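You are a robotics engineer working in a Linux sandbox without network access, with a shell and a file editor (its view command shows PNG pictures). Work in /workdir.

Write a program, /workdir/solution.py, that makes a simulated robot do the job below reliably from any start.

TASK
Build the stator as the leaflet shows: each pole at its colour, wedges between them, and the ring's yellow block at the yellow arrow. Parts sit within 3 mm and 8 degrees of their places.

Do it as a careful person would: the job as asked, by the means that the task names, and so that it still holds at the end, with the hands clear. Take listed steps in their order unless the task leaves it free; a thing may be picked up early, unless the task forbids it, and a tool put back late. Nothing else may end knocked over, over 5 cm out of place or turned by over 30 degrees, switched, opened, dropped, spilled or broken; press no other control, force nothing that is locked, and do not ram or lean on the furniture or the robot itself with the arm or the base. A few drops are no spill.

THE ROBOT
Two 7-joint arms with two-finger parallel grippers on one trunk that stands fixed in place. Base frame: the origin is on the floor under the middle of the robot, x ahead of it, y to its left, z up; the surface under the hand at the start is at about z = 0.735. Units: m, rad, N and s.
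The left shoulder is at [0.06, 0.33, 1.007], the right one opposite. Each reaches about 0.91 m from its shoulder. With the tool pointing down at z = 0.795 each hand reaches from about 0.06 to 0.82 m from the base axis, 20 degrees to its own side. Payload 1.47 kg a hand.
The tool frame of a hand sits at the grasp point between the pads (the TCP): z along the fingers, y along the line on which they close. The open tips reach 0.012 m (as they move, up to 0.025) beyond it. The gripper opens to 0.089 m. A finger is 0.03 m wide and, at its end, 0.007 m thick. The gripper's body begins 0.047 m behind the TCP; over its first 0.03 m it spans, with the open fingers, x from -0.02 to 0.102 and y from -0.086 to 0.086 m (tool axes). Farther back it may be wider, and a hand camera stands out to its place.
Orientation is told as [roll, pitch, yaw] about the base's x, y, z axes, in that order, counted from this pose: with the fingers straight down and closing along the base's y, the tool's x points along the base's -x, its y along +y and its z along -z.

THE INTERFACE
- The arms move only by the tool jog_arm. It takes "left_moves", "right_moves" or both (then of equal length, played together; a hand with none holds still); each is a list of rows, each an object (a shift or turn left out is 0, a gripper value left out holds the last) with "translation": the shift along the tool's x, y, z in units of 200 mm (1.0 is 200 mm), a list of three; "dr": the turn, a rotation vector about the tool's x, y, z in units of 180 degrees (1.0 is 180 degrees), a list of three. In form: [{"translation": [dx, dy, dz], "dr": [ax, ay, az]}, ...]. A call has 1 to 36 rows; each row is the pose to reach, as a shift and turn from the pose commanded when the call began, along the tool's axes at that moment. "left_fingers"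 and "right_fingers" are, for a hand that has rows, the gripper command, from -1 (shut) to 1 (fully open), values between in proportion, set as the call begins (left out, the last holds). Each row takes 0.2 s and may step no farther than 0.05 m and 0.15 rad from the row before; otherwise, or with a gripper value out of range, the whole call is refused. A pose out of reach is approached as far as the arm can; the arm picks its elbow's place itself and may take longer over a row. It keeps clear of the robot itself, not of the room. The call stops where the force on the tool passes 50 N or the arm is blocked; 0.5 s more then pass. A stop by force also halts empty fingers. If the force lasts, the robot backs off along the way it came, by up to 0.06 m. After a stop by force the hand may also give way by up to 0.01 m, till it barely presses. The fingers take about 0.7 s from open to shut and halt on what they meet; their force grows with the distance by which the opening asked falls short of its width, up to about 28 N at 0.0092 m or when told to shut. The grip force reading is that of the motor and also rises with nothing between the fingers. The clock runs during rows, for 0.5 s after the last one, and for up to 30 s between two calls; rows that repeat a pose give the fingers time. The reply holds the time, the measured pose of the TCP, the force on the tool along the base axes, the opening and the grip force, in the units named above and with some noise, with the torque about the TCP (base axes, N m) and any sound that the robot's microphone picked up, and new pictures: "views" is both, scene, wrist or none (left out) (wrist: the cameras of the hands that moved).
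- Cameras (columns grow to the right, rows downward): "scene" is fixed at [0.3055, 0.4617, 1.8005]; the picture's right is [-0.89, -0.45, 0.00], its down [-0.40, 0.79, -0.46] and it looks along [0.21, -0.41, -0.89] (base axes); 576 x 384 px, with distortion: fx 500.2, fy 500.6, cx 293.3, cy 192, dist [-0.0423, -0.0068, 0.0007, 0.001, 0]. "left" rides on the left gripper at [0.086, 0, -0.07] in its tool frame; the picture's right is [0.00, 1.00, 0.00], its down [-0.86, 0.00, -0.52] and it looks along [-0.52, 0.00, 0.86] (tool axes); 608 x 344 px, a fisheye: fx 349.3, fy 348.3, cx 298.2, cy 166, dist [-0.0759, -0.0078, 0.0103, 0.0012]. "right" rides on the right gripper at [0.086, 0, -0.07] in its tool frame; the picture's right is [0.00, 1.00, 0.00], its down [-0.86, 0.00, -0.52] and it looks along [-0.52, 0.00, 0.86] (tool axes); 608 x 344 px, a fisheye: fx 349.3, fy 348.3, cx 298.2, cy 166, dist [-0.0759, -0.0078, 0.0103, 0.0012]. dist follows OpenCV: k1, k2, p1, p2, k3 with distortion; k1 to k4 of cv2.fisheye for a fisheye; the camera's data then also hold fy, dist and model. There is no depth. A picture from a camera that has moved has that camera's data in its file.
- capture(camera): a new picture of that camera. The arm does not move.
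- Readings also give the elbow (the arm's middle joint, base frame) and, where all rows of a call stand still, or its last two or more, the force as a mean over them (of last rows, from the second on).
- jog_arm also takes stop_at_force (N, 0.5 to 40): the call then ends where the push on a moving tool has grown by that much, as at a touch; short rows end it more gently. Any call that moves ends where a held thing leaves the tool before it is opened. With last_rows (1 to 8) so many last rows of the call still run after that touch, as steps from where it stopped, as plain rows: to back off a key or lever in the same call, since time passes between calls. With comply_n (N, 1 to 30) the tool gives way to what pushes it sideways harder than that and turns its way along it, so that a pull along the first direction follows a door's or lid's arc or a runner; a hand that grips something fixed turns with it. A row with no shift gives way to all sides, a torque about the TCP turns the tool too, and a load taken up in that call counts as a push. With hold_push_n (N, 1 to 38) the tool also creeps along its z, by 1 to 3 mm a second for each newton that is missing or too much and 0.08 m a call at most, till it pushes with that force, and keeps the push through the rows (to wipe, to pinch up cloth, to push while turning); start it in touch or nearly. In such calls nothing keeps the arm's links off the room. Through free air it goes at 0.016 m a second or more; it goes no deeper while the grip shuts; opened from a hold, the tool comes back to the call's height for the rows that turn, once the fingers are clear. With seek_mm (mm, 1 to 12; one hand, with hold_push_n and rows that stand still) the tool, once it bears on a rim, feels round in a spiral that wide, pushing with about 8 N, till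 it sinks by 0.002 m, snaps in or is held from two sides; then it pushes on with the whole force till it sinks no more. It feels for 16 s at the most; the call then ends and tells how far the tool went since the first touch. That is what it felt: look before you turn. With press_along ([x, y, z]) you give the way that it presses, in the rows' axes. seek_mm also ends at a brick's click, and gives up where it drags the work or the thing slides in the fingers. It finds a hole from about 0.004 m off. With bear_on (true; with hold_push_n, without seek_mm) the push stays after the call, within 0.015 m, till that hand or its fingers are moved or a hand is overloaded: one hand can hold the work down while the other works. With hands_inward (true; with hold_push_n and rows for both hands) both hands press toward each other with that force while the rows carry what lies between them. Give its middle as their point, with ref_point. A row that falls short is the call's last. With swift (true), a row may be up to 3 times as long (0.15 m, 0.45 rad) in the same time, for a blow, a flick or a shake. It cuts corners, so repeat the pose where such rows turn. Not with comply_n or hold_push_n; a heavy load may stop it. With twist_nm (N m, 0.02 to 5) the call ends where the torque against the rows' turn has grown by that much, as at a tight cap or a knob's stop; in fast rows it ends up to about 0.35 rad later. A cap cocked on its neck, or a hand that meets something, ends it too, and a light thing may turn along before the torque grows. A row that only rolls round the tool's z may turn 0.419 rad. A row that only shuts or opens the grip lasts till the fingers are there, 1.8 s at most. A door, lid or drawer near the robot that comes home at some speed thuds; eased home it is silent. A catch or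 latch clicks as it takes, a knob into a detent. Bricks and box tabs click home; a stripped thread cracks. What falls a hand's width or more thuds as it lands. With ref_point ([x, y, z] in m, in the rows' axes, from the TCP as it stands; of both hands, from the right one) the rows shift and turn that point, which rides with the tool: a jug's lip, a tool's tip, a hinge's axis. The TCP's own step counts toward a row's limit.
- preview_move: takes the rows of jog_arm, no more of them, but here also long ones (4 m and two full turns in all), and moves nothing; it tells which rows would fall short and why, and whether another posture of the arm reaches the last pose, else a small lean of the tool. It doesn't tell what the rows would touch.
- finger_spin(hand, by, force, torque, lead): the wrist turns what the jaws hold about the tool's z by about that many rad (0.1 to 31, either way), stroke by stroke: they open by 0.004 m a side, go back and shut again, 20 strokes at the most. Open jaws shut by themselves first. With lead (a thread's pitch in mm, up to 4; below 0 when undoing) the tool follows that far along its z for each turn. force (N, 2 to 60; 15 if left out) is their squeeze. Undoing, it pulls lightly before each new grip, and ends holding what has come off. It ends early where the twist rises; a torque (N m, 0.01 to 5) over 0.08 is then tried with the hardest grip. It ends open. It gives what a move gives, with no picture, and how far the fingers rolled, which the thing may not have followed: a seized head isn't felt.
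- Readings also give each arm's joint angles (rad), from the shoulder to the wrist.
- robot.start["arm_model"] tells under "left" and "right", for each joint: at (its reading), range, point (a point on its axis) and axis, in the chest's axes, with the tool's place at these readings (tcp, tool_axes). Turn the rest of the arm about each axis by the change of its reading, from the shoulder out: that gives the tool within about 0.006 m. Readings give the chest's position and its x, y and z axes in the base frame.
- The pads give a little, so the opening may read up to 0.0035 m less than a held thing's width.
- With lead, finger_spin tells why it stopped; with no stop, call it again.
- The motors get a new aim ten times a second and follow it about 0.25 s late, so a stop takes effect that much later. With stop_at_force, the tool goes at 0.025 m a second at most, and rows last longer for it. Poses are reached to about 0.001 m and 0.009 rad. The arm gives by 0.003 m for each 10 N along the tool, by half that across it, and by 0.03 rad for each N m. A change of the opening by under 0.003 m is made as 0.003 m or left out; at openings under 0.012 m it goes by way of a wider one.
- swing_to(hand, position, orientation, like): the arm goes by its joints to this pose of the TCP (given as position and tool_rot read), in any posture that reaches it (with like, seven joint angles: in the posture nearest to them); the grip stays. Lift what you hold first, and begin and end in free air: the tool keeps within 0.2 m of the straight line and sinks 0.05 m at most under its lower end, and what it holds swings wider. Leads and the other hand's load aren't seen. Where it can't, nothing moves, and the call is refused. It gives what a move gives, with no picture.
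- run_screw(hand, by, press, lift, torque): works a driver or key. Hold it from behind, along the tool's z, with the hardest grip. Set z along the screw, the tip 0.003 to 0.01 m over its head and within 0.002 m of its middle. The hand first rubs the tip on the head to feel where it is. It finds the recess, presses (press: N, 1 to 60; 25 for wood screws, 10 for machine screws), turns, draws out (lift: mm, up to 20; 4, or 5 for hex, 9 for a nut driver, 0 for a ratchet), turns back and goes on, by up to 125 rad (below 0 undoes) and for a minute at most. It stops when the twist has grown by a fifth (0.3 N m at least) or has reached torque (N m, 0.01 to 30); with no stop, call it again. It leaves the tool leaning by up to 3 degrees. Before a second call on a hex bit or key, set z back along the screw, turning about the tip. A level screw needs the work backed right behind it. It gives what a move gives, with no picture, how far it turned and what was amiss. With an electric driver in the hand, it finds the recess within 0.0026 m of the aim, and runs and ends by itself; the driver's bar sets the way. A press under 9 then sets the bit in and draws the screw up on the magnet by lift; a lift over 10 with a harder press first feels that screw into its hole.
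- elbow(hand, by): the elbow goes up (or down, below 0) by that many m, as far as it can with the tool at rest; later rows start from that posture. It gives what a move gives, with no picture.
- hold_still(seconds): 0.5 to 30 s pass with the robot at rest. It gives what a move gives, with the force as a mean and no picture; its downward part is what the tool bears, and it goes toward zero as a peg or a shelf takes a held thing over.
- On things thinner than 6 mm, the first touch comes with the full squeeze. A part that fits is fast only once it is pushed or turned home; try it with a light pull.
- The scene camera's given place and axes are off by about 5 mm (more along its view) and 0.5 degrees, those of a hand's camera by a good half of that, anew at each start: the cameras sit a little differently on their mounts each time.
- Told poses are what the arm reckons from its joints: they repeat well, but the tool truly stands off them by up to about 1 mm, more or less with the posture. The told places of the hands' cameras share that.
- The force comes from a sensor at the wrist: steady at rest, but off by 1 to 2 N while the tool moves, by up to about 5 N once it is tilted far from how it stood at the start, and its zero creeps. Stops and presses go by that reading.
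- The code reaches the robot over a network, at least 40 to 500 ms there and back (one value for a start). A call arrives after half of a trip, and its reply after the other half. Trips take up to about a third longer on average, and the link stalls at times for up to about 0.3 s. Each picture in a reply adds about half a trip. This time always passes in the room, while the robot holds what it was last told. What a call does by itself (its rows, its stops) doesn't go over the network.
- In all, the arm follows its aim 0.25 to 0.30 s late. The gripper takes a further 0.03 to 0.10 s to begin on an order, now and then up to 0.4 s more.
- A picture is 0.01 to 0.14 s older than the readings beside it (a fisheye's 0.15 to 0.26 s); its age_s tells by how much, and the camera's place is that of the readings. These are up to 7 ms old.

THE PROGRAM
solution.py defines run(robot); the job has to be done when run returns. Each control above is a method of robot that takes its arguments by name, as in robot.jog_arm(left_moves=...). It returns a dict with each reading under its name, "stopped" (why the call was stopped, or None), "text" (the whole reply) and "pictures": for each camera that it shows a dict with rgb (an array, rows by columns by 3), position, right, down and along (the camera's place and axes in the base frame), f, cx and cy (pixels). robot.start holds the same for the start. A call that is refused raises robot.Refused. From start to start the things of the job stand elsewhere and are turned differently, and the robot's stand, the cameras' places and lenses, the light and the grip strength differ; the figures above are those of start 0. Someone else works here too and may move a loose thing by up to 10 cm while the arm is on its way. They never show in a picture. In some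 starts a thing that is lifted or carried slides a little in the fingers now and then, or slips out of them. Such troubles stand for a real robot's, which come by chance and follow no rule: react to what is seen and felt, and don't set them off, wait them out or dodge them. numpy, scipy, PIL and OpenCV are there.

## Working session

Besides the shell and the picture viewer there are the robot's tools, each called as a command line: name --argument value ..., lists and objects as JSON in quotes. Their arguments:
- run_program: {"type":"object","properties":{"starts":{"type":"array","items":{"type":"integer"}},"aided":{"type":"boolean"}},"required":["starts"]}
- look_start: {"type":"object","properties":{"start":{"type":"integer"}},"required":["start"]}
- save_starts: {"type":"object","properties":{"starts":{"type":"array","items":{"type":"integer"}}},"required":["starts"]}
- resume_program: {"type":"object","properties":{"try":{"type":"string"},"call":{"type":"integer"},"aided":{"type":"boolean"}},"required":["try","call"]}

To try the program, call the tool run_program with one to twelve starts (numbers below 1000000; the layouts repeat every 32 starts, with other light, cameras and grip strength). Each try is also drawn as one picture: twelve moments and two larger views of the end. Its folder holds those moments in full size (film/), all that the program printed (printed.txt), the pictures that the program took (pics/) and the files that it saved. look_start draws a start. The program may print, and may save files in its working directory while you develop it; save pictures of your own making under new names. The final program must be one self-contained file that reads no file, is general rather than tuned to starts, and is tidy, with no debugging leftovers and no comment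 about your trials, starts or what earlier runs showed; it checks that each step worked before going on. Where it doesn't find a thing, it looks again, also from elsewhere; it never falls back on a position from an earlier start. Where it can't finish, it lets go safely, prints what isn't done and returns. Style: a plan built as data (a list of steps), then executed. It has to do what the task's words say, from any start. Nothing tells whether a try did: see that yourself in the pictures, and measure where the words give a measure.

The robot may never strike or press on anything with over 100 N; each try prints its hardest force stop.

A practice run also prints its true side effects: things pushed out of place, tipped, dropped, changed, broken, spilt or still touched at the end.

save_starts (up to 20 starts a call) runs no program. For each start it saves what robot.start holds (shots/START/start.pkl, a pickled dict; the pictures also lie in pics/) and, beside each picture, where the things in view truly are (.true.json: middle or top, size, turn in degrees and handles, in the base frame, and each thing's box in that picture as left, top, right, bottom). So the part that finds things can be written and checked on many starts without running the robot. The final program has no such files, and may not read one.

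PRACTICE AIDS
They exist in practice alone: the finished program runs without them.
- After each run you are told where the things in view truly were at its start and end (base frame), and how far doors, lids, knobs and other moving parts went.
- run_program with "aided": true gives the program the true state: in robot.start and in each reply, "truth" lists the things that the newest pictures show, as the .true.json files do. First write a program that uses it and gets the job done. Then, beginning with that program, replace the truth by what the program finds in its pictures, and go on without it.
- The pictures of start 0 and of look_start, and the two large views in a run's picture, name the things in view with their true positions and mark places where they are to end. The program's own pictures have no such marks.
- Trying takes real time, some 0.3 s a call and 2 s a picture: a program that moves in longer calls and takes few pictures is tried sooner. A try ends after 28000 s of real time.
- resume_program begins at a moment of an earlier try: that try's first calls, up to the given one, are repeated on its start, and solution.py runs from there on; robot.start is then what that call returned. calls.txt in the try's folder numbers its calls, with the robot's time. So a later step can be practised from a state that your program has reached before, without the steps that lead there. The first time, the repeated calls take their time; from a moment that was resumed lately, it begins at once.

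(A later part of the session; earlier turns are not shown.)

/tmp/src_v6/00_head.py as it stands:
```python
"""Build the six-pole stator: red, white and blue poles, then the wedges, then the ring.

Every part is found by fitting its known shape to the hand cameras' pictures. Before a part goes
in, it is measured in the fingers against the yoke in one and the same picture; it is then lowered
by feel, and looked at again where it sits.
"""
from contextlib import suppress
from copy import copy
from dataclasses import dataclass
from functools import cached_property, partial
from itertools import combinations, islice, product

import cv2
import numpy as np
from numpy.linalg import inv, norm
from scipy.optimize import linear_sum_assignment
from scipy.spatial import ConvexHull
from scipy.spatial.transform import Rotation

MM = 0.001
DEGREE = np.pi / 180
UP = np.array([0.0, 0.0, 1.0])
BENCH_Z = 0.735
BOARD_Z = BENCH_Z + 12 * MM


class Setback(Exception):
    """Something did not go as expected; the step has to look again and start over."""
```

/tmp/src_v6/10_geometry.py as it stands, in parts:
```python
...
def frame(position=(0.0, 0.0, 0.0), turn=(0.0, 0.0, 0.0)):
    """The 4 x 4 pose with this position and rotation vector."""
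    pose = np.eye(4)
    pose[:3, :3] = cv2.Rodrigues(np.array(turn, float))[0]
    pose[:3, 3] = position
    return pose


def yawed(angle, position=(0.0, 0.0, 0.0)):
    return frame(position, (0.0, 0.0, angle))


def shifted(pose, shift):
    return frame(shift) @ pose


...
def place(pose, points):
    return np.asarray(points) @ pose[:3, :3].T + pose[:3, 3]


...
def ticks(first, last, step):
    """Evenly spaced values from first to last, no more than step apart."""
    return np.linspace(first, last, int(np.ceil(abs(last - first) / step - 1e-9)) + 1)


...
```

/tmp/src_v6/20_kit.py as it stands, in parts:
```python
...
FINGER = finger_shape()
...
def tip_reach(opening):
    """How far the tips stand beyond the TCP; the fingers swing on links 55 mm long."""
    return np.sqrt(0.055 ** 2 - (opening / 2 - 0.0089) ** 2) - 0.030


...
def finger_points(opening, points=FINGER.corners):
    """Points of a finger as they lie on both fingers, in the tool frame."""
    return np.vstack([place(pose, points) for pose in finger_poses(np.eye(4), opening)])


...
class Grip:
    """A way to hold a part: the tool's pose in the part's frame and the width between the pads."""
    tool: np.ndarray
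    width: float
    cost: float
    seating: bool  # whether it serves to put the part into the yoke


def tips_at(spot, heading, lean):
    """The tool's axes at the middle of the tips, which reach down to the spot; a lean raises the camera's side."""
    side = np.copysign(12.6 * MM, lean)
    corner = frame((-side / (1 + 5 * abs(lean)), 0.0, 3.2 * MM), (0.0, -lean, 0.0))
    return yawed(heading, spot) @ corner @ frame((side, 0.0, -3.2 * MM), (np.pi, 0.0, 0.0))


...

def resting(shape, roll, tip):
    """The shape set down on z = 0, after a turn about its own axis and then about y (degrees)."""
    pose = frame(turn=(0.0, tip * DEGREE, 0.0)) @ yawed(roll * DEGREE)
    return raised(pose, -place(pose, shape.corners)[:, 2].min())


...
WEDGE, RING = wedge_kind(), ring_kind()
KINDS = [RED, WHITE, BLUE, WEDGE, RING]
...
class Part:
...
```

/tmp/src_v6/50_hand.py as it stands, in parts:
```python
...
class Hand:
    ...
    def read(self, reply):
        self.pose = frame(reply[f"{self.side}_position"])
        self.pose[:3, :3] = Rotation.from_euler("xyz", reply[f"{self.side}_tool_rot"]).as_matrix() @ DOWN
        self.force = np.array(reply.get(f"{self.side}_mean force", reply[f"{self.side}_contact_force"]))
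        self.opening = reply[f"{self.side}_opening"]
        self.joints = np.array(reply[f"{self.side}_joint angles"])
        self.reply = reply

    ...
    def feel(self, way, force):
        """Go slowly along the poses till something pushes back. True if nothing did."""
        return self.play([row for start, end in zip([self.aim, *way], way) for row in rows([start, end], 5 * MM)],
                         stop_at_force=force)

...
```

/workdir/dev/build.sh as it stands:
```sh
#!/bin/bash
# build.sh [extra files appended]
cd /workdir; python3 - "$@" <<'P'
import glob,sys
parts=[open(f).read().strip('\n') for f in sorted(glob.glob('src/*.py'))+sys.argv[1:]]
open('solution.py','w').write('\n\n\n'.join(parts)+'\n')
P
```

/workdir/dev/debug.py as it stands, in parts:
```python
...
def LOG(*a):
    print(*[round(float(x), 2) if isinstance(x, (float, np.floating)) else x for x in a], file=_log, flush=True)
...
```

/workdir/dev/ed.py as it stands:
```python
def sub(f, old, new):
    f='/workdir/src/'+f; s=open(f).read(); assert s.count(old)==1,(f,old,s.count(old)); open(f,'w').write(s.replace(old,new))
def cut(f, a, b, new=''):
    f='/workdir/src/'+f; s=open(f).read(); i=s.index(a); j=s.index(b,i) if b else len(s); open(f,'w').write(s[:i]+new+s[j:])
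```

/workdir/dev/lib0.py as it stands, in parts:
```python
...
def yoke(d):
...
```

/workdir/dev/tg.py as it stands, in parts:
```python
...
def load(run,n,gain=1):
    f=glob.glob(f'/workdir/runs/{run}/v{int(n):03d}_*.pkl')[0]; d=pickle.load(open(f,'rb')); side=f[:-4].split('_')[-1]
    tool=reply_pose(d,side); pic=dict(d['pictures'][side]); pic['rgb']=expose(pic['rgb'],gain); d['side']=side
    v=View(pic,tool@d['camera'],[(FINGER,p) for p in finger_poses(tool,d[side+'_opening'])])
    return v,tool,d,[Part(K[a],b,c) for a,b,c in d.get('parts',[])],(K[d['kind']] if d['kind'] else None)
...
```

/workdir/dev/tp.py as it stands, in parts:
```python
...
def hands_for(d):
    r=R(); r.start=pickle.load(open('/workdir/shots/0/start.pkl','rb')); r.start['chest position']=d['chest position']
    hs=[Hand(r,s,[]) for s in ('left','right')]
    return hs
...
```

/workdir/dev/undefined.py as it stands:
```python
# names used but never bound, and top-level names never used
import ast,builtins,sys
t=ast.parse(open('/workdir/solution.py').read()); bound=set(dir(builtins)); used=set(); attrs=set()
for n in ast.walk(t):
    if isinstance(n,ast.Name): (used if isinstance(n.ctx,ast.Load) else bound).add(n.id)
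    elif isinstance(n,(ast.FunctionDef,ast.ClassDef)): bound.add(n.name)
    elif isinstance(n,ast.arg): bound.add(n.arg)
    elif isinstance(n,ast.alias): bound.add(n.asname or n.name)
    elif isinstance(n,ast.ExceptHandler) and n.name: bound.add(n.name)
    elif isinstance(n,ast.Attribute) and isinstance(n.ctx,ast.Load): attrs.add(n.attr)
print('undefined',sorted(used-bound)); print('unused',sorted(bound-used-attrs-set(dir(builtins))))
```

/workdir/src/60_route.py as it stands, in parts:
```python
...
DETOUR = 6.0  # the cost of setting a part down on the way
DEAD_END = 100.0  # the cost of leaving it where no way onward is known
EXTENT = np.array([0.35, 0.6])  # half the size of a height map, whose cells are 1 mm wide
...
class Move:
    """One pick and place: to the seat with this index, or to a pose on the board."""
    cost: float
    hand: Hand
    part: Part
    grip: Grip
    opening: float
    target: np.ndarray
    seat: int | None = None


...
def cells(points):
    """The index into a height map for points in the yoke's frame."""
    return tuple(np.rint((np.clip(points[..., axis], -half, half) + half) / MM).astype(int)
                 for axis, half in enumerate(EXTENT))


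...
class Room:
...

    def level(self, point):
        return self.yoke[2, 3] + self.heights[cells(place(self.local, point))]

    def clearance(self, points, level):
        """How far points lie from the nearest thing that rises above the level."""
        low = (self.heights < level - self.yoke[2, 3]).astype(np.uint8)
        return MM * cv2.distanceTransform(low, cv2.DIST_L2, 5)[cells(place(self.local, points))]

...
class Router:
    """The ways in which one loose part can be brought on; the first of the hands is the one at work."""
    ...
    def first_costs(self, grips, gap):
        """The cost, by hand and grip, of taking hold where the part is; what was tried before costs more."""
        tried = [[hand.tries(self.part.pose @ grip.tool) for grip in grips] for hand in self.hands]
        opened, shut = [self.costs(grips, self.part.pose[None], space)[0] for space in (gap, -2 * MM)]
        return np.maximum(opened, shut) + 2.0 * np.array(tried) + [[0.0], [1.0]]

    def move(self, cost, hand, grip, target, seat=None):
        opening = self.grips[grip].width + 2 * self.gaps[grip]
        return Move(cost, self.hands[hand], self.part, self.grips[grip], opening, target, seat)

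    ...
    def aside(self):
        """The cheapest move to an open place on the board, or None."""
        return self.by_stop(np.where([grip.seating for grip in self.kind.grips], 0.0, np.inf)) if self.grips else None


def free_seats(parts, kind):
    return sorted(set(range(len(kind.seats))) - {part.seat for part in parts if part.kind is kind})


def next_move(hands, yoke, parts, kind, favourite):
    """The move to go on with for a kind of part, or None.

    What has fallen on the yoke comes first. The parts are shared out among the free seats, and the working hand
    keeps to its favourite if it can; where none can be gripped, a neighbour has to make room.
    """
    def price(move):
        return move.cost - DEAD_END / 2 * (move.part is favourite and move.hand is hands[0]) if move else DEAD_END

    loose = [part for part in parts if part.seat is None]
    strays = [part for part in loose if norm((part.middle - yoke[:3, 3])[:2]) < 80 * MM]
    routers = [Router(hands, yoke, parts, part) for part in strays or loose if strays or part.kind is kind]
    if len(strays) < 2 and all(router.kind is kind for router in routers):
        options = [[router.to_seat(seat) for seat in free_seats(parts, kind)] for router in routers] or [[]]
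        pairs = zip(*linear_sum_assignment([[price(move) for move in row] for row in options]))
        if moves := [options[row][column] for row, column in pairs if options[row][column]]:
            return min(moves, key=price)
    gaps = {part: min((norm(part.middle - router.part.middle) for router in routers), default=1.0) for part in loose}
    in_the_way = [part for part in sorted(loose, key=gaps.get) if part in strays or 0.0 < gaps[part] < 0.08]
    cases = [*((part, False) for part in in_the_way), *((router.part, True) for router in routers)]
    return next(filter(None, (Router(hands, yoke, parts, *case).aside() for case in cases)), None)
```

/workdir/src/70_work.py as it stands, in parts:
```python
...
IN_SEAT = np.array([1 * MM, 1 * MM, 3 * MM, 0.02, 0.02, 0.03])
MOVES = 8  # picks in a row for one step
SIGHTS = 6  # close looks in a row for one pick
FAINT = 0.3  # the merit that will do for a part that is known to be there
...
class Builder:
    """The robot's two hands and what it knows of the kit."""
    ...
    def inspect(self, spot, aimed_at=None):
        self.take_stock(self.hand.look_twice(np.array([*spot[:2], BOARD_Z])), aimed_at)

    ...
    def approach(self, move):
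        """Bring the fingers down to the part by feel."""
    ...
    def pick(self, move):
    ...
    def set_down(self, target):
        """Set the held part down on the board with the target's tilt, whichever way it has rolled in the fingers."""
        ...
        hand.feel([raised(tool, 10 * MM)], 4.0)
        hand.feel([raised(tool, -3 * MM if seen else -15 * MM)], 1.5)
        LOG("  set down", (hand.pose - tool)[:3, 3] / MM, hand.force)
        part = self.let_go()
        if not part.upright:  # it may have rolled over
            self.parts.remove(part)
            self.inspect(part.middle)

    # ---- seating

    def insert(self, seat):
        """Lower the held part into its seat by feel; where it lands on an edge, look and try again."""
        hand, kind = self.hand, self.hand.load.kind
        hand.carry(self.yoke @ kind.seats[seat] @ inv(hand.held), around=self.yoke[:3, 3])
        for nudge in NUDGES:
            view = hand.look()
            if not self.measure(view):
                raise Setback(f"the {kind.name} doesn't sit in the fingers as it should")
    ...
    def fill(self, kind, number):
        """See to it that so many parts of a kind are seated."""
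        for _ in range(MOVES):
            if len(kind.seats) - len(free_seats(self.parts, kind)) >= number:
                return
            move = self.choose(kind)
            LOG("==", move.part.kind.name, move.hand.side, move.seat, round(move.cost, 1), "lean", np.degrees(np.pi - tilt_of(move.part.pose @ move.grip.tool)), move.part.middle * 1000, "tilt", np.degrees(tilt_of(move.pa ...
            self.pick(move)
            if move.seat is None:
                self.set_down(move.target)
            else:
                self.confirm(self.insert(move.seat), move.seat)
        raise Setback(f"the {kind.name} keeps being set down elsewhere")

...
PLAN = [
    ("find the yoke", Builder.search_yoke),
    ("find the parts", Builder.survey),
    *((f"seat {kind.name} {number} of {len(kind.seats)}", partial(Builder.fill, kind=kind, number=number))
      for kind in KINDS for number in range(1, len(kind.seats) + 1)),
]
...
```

```bash
cd /workdir; export OMP_NUM_THREADS=1; python - <<'E'
exec(open('dev/ed.py').read())
sub('20_kit.py','''def resting(shape''','''def pushing_grips(shape, pose, heading):
    """Places for the shut fingers, just behind a part that is to be slid toward the heading."""
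    points, way, grips = place(pose, shape.corners), yawed(heading)[:3, 0], []
    spot = (*place(pose, shape.middle)[:2], points[:, 2].min() + 2.5 * MM)
    for turn, lean in np.radians(list(product(range(0, 360, 90), (0, 15, 30)))):
        tool = tips_at(spot, heading + turn, lean) @ frame((0.0, 0.0, -tip_reach(0.0)))
        fingers = place(tool, finger_points(0.0, FINGER.skin))
        overlap = (fingers[fingers[:, 2] < points[:, 2].max() + 3 * MM] @ way).max() - (points @ way).min()
        grips.append(Grip(inv(pose) @ shifted(tool, -(overlap + 4 * MM) * way), 0.0, 4 * lean ** 2, False))
    return grips


def resting(shape''')
sub('20_kit.py','''the tool's pose in the part's frame and the width between the pads."""''','''the tool's pose in the part's frame and the width between the pads (0 for a push)."""''')
sub('60_route.py','''DEAD_END = 100.0''','''SHOVE = 45 * MM  # how far the fingers push a part that they can't grip where it lies
DEAD_END = 100.0''')
sub('60_route.py','''    """One pick and place: to''','''    """One push, or one pick and place: to''')
sub('60_route.py','''    def level(self, point):
        return self.yoke[2, 3] + self.heights[cells(place(self.local, point))]''','''    def level(self, points):
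        return self.yoke[2, 3] + self.heights[cells(place(self.local, points))]''')
sub('60_route.py','''if self.grips else None

''','''if self.grips else None

    def shove(self):
        """The best push that slides a low-lying part to where it has more room, or None."""
        part, points, moves = self.part, place(self.part.pose, self.kind.shape.skin), []
        for heading in np.radians(range(0, 360, 15)) if points[:, 2].max() < BOARD_Z + 50 * MM else ():
            slides = ticks(0.0, SHOVE, 5 * MM)[:, None] * yawed(heading)[:3, 0]
            swept = points + slides[:, None]
            ground = self.room.level(swept)
            before, after = np.minimum(self.room.clearance(swept[[0, -1]], points[:, 2].min() + 4 * MM).min(1), 0.04)
            if after > before + 10 * MM and ground.min() >= ground[0].min() and np.all(ground < swept[..., 2] + 4 * MM):
                poses = np.array([shifted(part.pose, slide) for slide in slides])
                grips = pushing_grips(*part.body, heading)
                costs = np.maximum(self.first_costs(grips, 0.0), self.costs(grips, poses, 0.0).max(0)) - 50 * after
                hand, grip = np.unravel_index(costs.argmin(), costs.shape)
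                moves.append(Move(costs.min(), self.hands[hand], part, grips[grip], 0.0, poses[-1]))
        return min((move for move in moves if np.isfinite(move.cost)), key=lambda move: move.cost, default=None)

''')
cut('60_route.py','    cases = [',None,'''    ways_out = chain((Router(hands, yoke, parts, part).aside() for part in in_the_way),
                     (router.shove() for router in routers),
                     (Router(hands, yoke, parts, router.part, last_resort=True).aside() for router in routers))
    return next(filter(None, ways_out), None)
''')
sub('60_route.py','where none can be gripped, a neighbour has to make room.','where none can be gripped, room has to be made first.')
sub('00_head.py','import combinations','import chain, combinations')
sub('70_work.py','''    # ---- seating
''','''    def shove(self, move):
        """Slide a part along with the shut fingers, and look where it has got to."""
        self.approach(move)
        self.hand.feel([move.target @ move.grip.tool], 6.0)
        LOG("  shoved", (self.hand.pose - move.target @ move.grip.tool)[:3, 3] / MM, self.hand.force)
        self.parts.remove(move.part)
        self.inspect(place(move.target, move.part.kind.shape.middle))

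    # ---- seating
''')
sub('70_work.py','''            self.pick(move)
            if move.seat is None:
                self.set_down(move.target)
            else:
                self.confirm''','''            if not move.grip.width:
                self.shove(move)
            elif move.seat is None:
                self.pick(move)
                self.set_down(move.target)
            else:
                self.pick(move)
                self.confirm''')
sub('70_work.py','MOVES = 8  # picks in a row','MOVES = 8  # moves in a row')
sub('70_work.py','close looks in a row for one pick','close looks in a row for one move')
E
cat > /tmp/t.py <<'E'
exec(open('/workdir/dev/tp.py').read().split("if __name__=='__main__':\n  run")[0])
v,tool,d,parts,kind=load('026_start2069',47); hs=hands_for(d)[::-1]
for p in parts:
    if p.seat is None and p.upright and p.kind is WEDGE: p.seat=1
t=time.time(); m=next_move(hs,d['yoke'],parts,WEDGE,None); print(time.time()-t)
print(m.cost,m.hand.side,m.grip.width,m.part.middle,place(m.target,m.part.kind.shape.middle),(m.part.pose@m.grip.tool).round(3))
m.part.pose=m.target
m=next_move(hs,d['yoke'],parts,WEDGE,None); print(m.cost,m.hand.side,m.grip.width,m.grip.cost)
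E
python /tmp/t.py; grep -n "" runs/026_start2069/calls.txt | awk -F'[ :]' '{print}' | sed -n '205,222p' | cut -c1-100; cat dev/stress*.py | head -90
```

```text
0.41939306259155273
-1.9167881166422152 right 0.0 [ 0.58942209 -0.21229645  0.75516014] [ 0.54595543 -0.22394331  0.75516014] [[ 0.259 -0.966 -0.     0.639]
 [-0.966 -0.259 -0.    -0.199]
 [ 0.     0.    -1.     0.774]
 [ 0.     0.     0.     1.   ]]
24.60888839159601 right 0.06470029671041899 3.2741556778080376
205:205 415.6 s jog_arm
206:206 416.6 s jog_arm
207:207 424.7 s swing_to
208:208 425.9 s jog_arm
209:209 426.8 s jog_arm
210:210 428.2 s jog_arm
211:211 429.2 s jog_arm
212:212 447.8 s swing_to
213:213 449.5 s jog_arm
214:214 451.7 s swing_to
215:215 452.8 s jog_arm
216:216 453.8 s jog_arm
217:217 455.2 s jog_arm
218:218 456.1 s jog_arm
219:219 475.5 s swing_to
220:220 476.5 s jog_arm
221:221 479.1 s swing_to
222:222 480.3 s jog_arm
_rng = [None]; _dropped = set(); DROP = 0.5
_insert = Builder.insert
def insert(self, seat):
    h = self.hand; kind = h.load.kind
    if _rng[0] is None: _rng[0] = np.random.default_rng(int(np.asarray(h.robot.start["pictures"]["scene"]["rgb"], np.int64).sum()) + SEED)
    rng = _rng[0]; key = (kind.name, len(free_seats(self.parts, kind)))
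    if key not in _dropped:
        _dropped.add(key)
        if rng.random() < (0.9 if kind is RING else DROP):
            tool = self.yoke @ kind.seats[seat] @ inv(h.held)
            h.rise()
            way = rows([h.aim, *[h.above(p) for p in h.crossing(h.aim, h.above(tool), self.yoke[:3, 3])]], 0.03)
            way = way + [way[-1]] * 8
            k = int(rng.integers(1, len(way) - 6))
            LOG("  FORCED DROP at row", k, "of", len(way) - 8)
            h.play(way[:k]); load, h.load = h.load, None
            h.play(way[k:k + 4], h.opening + 8 * MM); h.set_fingers(0.0); h.load = load
            h.mind_load()
    return _insert(self, seat)
Builder.insert = insert
SEED = 0
_rng = [None]; _dropped = set()
_insert = Builder.insert
def insert(self, seat):
    h = self.hand; kind = h.load.kind
    if _rng[0] is None: _rng[0] = np.random.default_rng(int(np.asarray(h.robot.start["pictures"]["scene"]["rgb"], np.int64).sum()))
    rng = _rng[0]; key = (kind.name, len(free_seats(self.parts, kind)))
    if key not in _dropped and kind is WEDGE:
        _dropped.add(key)
        if rng.random() < 0.7:
            pose = self.yoke @ kind.seats[seat]
            pose[:2, 3] = self.yoke[:2, 3] + rng.uniform(-0.022, 0.022, 2)
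            h.carry(pose @ inv(h.held))
            LOG("  FORCED DROP")
            load, h.load = h.load, None
            h.set_fingers(h.opening + 8 * MM); h.set_fingers(0.0); h.load = load
            h.mind_load()
    return _insert(self, seat)
Builder.insert = insert
TRIES = 5
_fill = Builder.fill; _calls = [0]
def fill(self, kind, number):
    _calls[0] += 1
    if _calls[0] in (3, 9, 13):
        rng = np.random.default_rng(int(np.asarray(self.hand.robot.start["pictures"]["scene"]["rgb"], np.int64).sum()) + _calls[0])
        a = rng.uniform(0, 6.3); size = rng.choice([0.005, 0.012, 0.04])
        push = yawed(rng.normal(0, size), self.yoke[:3, 3] + size * np.array([np.cos(a), np.sin(a), 0])) @ frame(-self.yoke[:3, 3])
        LOG("== PUSH", size * 1000, "yoke was", self.yoke[:3, 3] * 1000)
        self.yoke = push @ self.yoke
        for p in self.parts: p.pose = push @ p.pose
    return _fill(self, kind, number)
Builder.fill = fill
PLAN[2:] = [(f"seat {kind.name} {number}", partial(Builder.fill, kind=kind, number=number)) for kind in KINDS for number in range(1, len(kind.seats) + 1)]
```

```bash
cd /workdir; dev/build.sh dev/debug.py; python dev/undefined.py; awk 'length>120' solution.py | grep -v "LOG\|DEBUG" | cut -c1-130 | head -5; grep -n "389.8" runs/026_start2069/calls.txt
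```

```text
undefined []
unused ['_']
198:198 389.8 s jog_arm
```

```bash
cd /workdir; ls dev; cat > dev/mkresume.py <<'E'
# mkresume.py run n : an extra that starts from the state logged with view n (the hand must be empty)
import pickle,glob,sys
run,n=sys.argv[1],int(sys.argv[2])
f=glob.glob(f'/workdir/runs/{run}/v{n:03d}_*.pkl')[0]; d=pickle.load(open(f,'rb')); side=f[:-4].split('_')[-1]
cams={s:pickle.load(open(sorted(glob.glob(f'/workdir/runs/{run}/v*_{s}.pkl'))[-1],'rb'))['camera'].tolist() for s in('left','right')}
print(f'''
_i2 = Builder.__init__
def init2(self, robot):
    robot.start.setdefault("chest position", {list(map(float,d['chest position']))})
    for side in ("left", "right"):
        if side not in robot.start.setdefault("pictures", {{}}): robot.start["pictures"][side] = robot.capture(camera=side)["pictures"][side]
    _i2(self, robot); K = {{k.name: k for k in KINDS}}
    self.yoke = np.array({d['yoke'].tolist()})
    self.parts[:] = [Part(K[a], np.array(b), c) for a, b, c in {[(a,b.tolist(),c if c is None else int(c)) for a,b,c in d['parts']]}]
    for h in self.hands: h.camera = np.array({cams}[h.side]); h.calibrated = True
    self.hands.sort(key=lambda h: h.side != "{side}")
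Builder.__init__ = init2
del PLAN[:2]
''')
E
python dev/mkresume.py 026_start2069 48 > /tmp/res.py; python - <<'E'
import pickle
d=pickle.load(open('/workdir/runs/026_start2069/v048_right.pkl','rb')); print([(a,c) for a,b,c in d['parts']])
E
dev/build.sh dev/debug.py /tmp/res.py
```

```text
ba.pkl
ba.py
base.py
base2.py
build.sh
calib0.py
cams.pkl
cg.py
chk.py
cl.py
cls.py
col.pkl
col.py
colp.py
corr0.pkl
crop.py
debug.py
ed.py
expose.py
final.sh
geo.py
lg.sh
lg2.sh
lib0.py
load.py
lum.py
lum2.py
mont.py
ortho.py
r1.py
r2.py
r3.py
r4.py
show.py
slides.py
stress.py
stress2.py
stress3.py
summary.py
t1.py
t2.py
t3.py
t4.py
t5.py
t6.py
t7.py
t8.py
t9.py
t_survey.py
tb.py
tc.py
tg.py
tgr.py
th.py
tilt.py
tk.py
tp.py
tr.py
ts.py
ty.py
undefined.py
z.py
zz.py
[('ring', None), ('red pole', 1), ('red pole', 0), ('white pole', 1), ('white pole', 0), ('blue pole', 0), ('blue pole', 1), ('wedge', 4), ('wedge', 3), ('wedge', 5), ('wedge', 0), ('wedge', 1)]
```

resume_program --try "026_start2069" --call 198

```text
start 2069: the program ran to its end; ended at 607 s after 109 calls; force stops 0; side effects: none; picture: runs/033_start2069/film.png
truly, at the start (base frame, m): red wound pole middle [0.523, 0.133, 0.784], turned 5.0 degrees; green slot wedge middle [0.487, -0.2, 0.78], turned -90.0 degrees; white wound pole middle [0.607, 0.192, 0.784], turned 0.0 degrees; green slot wedge middle [0.487, -0.262, 0.78], turned -90.0 degrees; blue wound pole middle [0.515, 0.19, 0.784], turned 90.0 degrees; green slot wedge middle [0.487, -0.324, 0.78], turned -90.0 degrees; red wound pole middle [0.698, 0.115, 0.784], turned -90.0 degrees; green slot wedge middle [0.552, -0.2, 0.78], turned -90.0 degrees; white wound pole middle [0.676, 0.197, 0.784], turned 142.0 degrees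; green slot wedge middle [0.552, -0.262, 0.78], turned -90.0 degrees; blue wound pole middle [0.605, 0.115, 0.784], turned 90.0 degrees; green slot wedge middle [0.552, -0.324, 0.78], turned -90.0 degrees; connection ring middle [0.672, -0.265, 0.767], turned -90.0 degrees; stator yoke middle [0.602, -0.05, 0.775], turned -90.0 degrees; stator kit board middle [0.602, -0.05, 0.757], turned -90.0 degrees
truly, at the end (base frame, m): red wound pole middle [0.56, -0.074, 0.796], turned 120.0 degrees; green slot wedge middle [0.627, -0.007, 0.792], turned -30.0 degrees; white wound pole middle [0.602, -0.001, 0.796], turned 0.0 degrees; green slot wedge middle [0.627, -0.093, 0.792], turned -150.0 degrees; blue wound pole middle [0.644, -0.074, 0.796], turned -120.0 degrees; green slot wedge middle [0.552, -0.05, 0.792], turned 90.0 degrees; red wound pole middle [0.644, -0.025, 0.796], turned -60.0 degrees; green slot wedge middle [0.577, -0.007, 0.792], turned -150.0 degrees; white wound pole middle [0.602, -0.098, 0.796], turned -180.0 degrees; green slot wedge middle [0.652, -0.05, 0.792], turned -90.0 degrees; blue wound pole middle [0.56, -0.026, 0.796], turned 60.0 degrees; green slot wedge middle [0.577, -0.093, 0.792], turned 151.0 degrees; connection ring middle [0.602, -0.05, 0.835], turned -90.0 degrees
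The stator is built.
```

```bash
cd /workdir && ls && ls dev runs | head -120 && wc -l src/*.py && cat dev/final.sh dev/build.sh
```

```text
dev
pics
runs
shots
solution.py
src
start0
view
dev:
ba.pkl
ba.py
base.py
base2.py
build.sh
calib0.py
cams.pkl
cg.py
chk.py
cl.py
cls.py
col.pkl
col.py
colp.py
corr0.pkl
crop.py
debug.py
ed.py
expose.py
final.sh
geo.py
lg.sh
lg2.sh
lib0.py
load.py
lum.py
lum2.py
mkresume.py
mont.py
ortho.py
r1.py
r2.py
r3.py
r4.py
show.py
slides.py
stress.py
stress2.py
stress3.py
summary.py
t1.py
t2.py
t3.py
t4.py
t5.py
t6.py
t7.py
t8.py
t9.py
t_survey.py
tb.py
tc.py
tg.py
tgr.py
th.py
tilt.py
tk.py
tp.py
tr.py
ts.py
ty.py
undefined.py
z.py
zz.py

runs:
002_start1
004_start0
005_start0
006_start0
007_start1
007_start10
007_start13
007_start16
007_start2
007_start3
007_start4
007_start5
007_start6
007_start7
008_start0
009_start0
010_start0
011_start1
011_start2
011_start3
012_start16
012_start23
012_start4
012_start5
012_start6
012_start7
012_start8
012_start9
013_start102
013_start107
013_start108
013_start110
013_start111
013_start113
013_start114
013_start115
013_start119
013_start125
013_start126
013_start127
014_start10
014_start11
014_start12
014_start23
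014_start4
014_start5
014_start6
014_start7
014_start8
014_start9
015_start11
015_start13
015_start14
   30 src/00_head.py
  160 src/10_geometry.py
  321 src/20_kit.py
  177 src/30_view.py
  244 src/40_find.py
  214 src/50_hand.py
  226 src/60_route.py
  397 src/70_work.py
 1769 total
#!/bin/bash
# the build without the log lines
cd /workdir; dev/build.sh; python3 - <<'P'
import re
s=''.join(l for l in open('solution.py') if not re.search(r'LOG\(|DEBUG|^\s+rel = ',l))
open('solution.py','w').write(re.sub(r'\n{4,}','\n\n\n',s))
P
#!/bin/bash
# build.sh [extra files appended]
cd /workdir; python3 - "$@" <<'P'
import glob,sys
parts=[open(f).read().strip('\n') for f in sorted(glob.glob('src/*.py'))+sys.argv[1:]]
open('solution.py','w').write('\n\n\n'.join(parts)+'\n')
P
```

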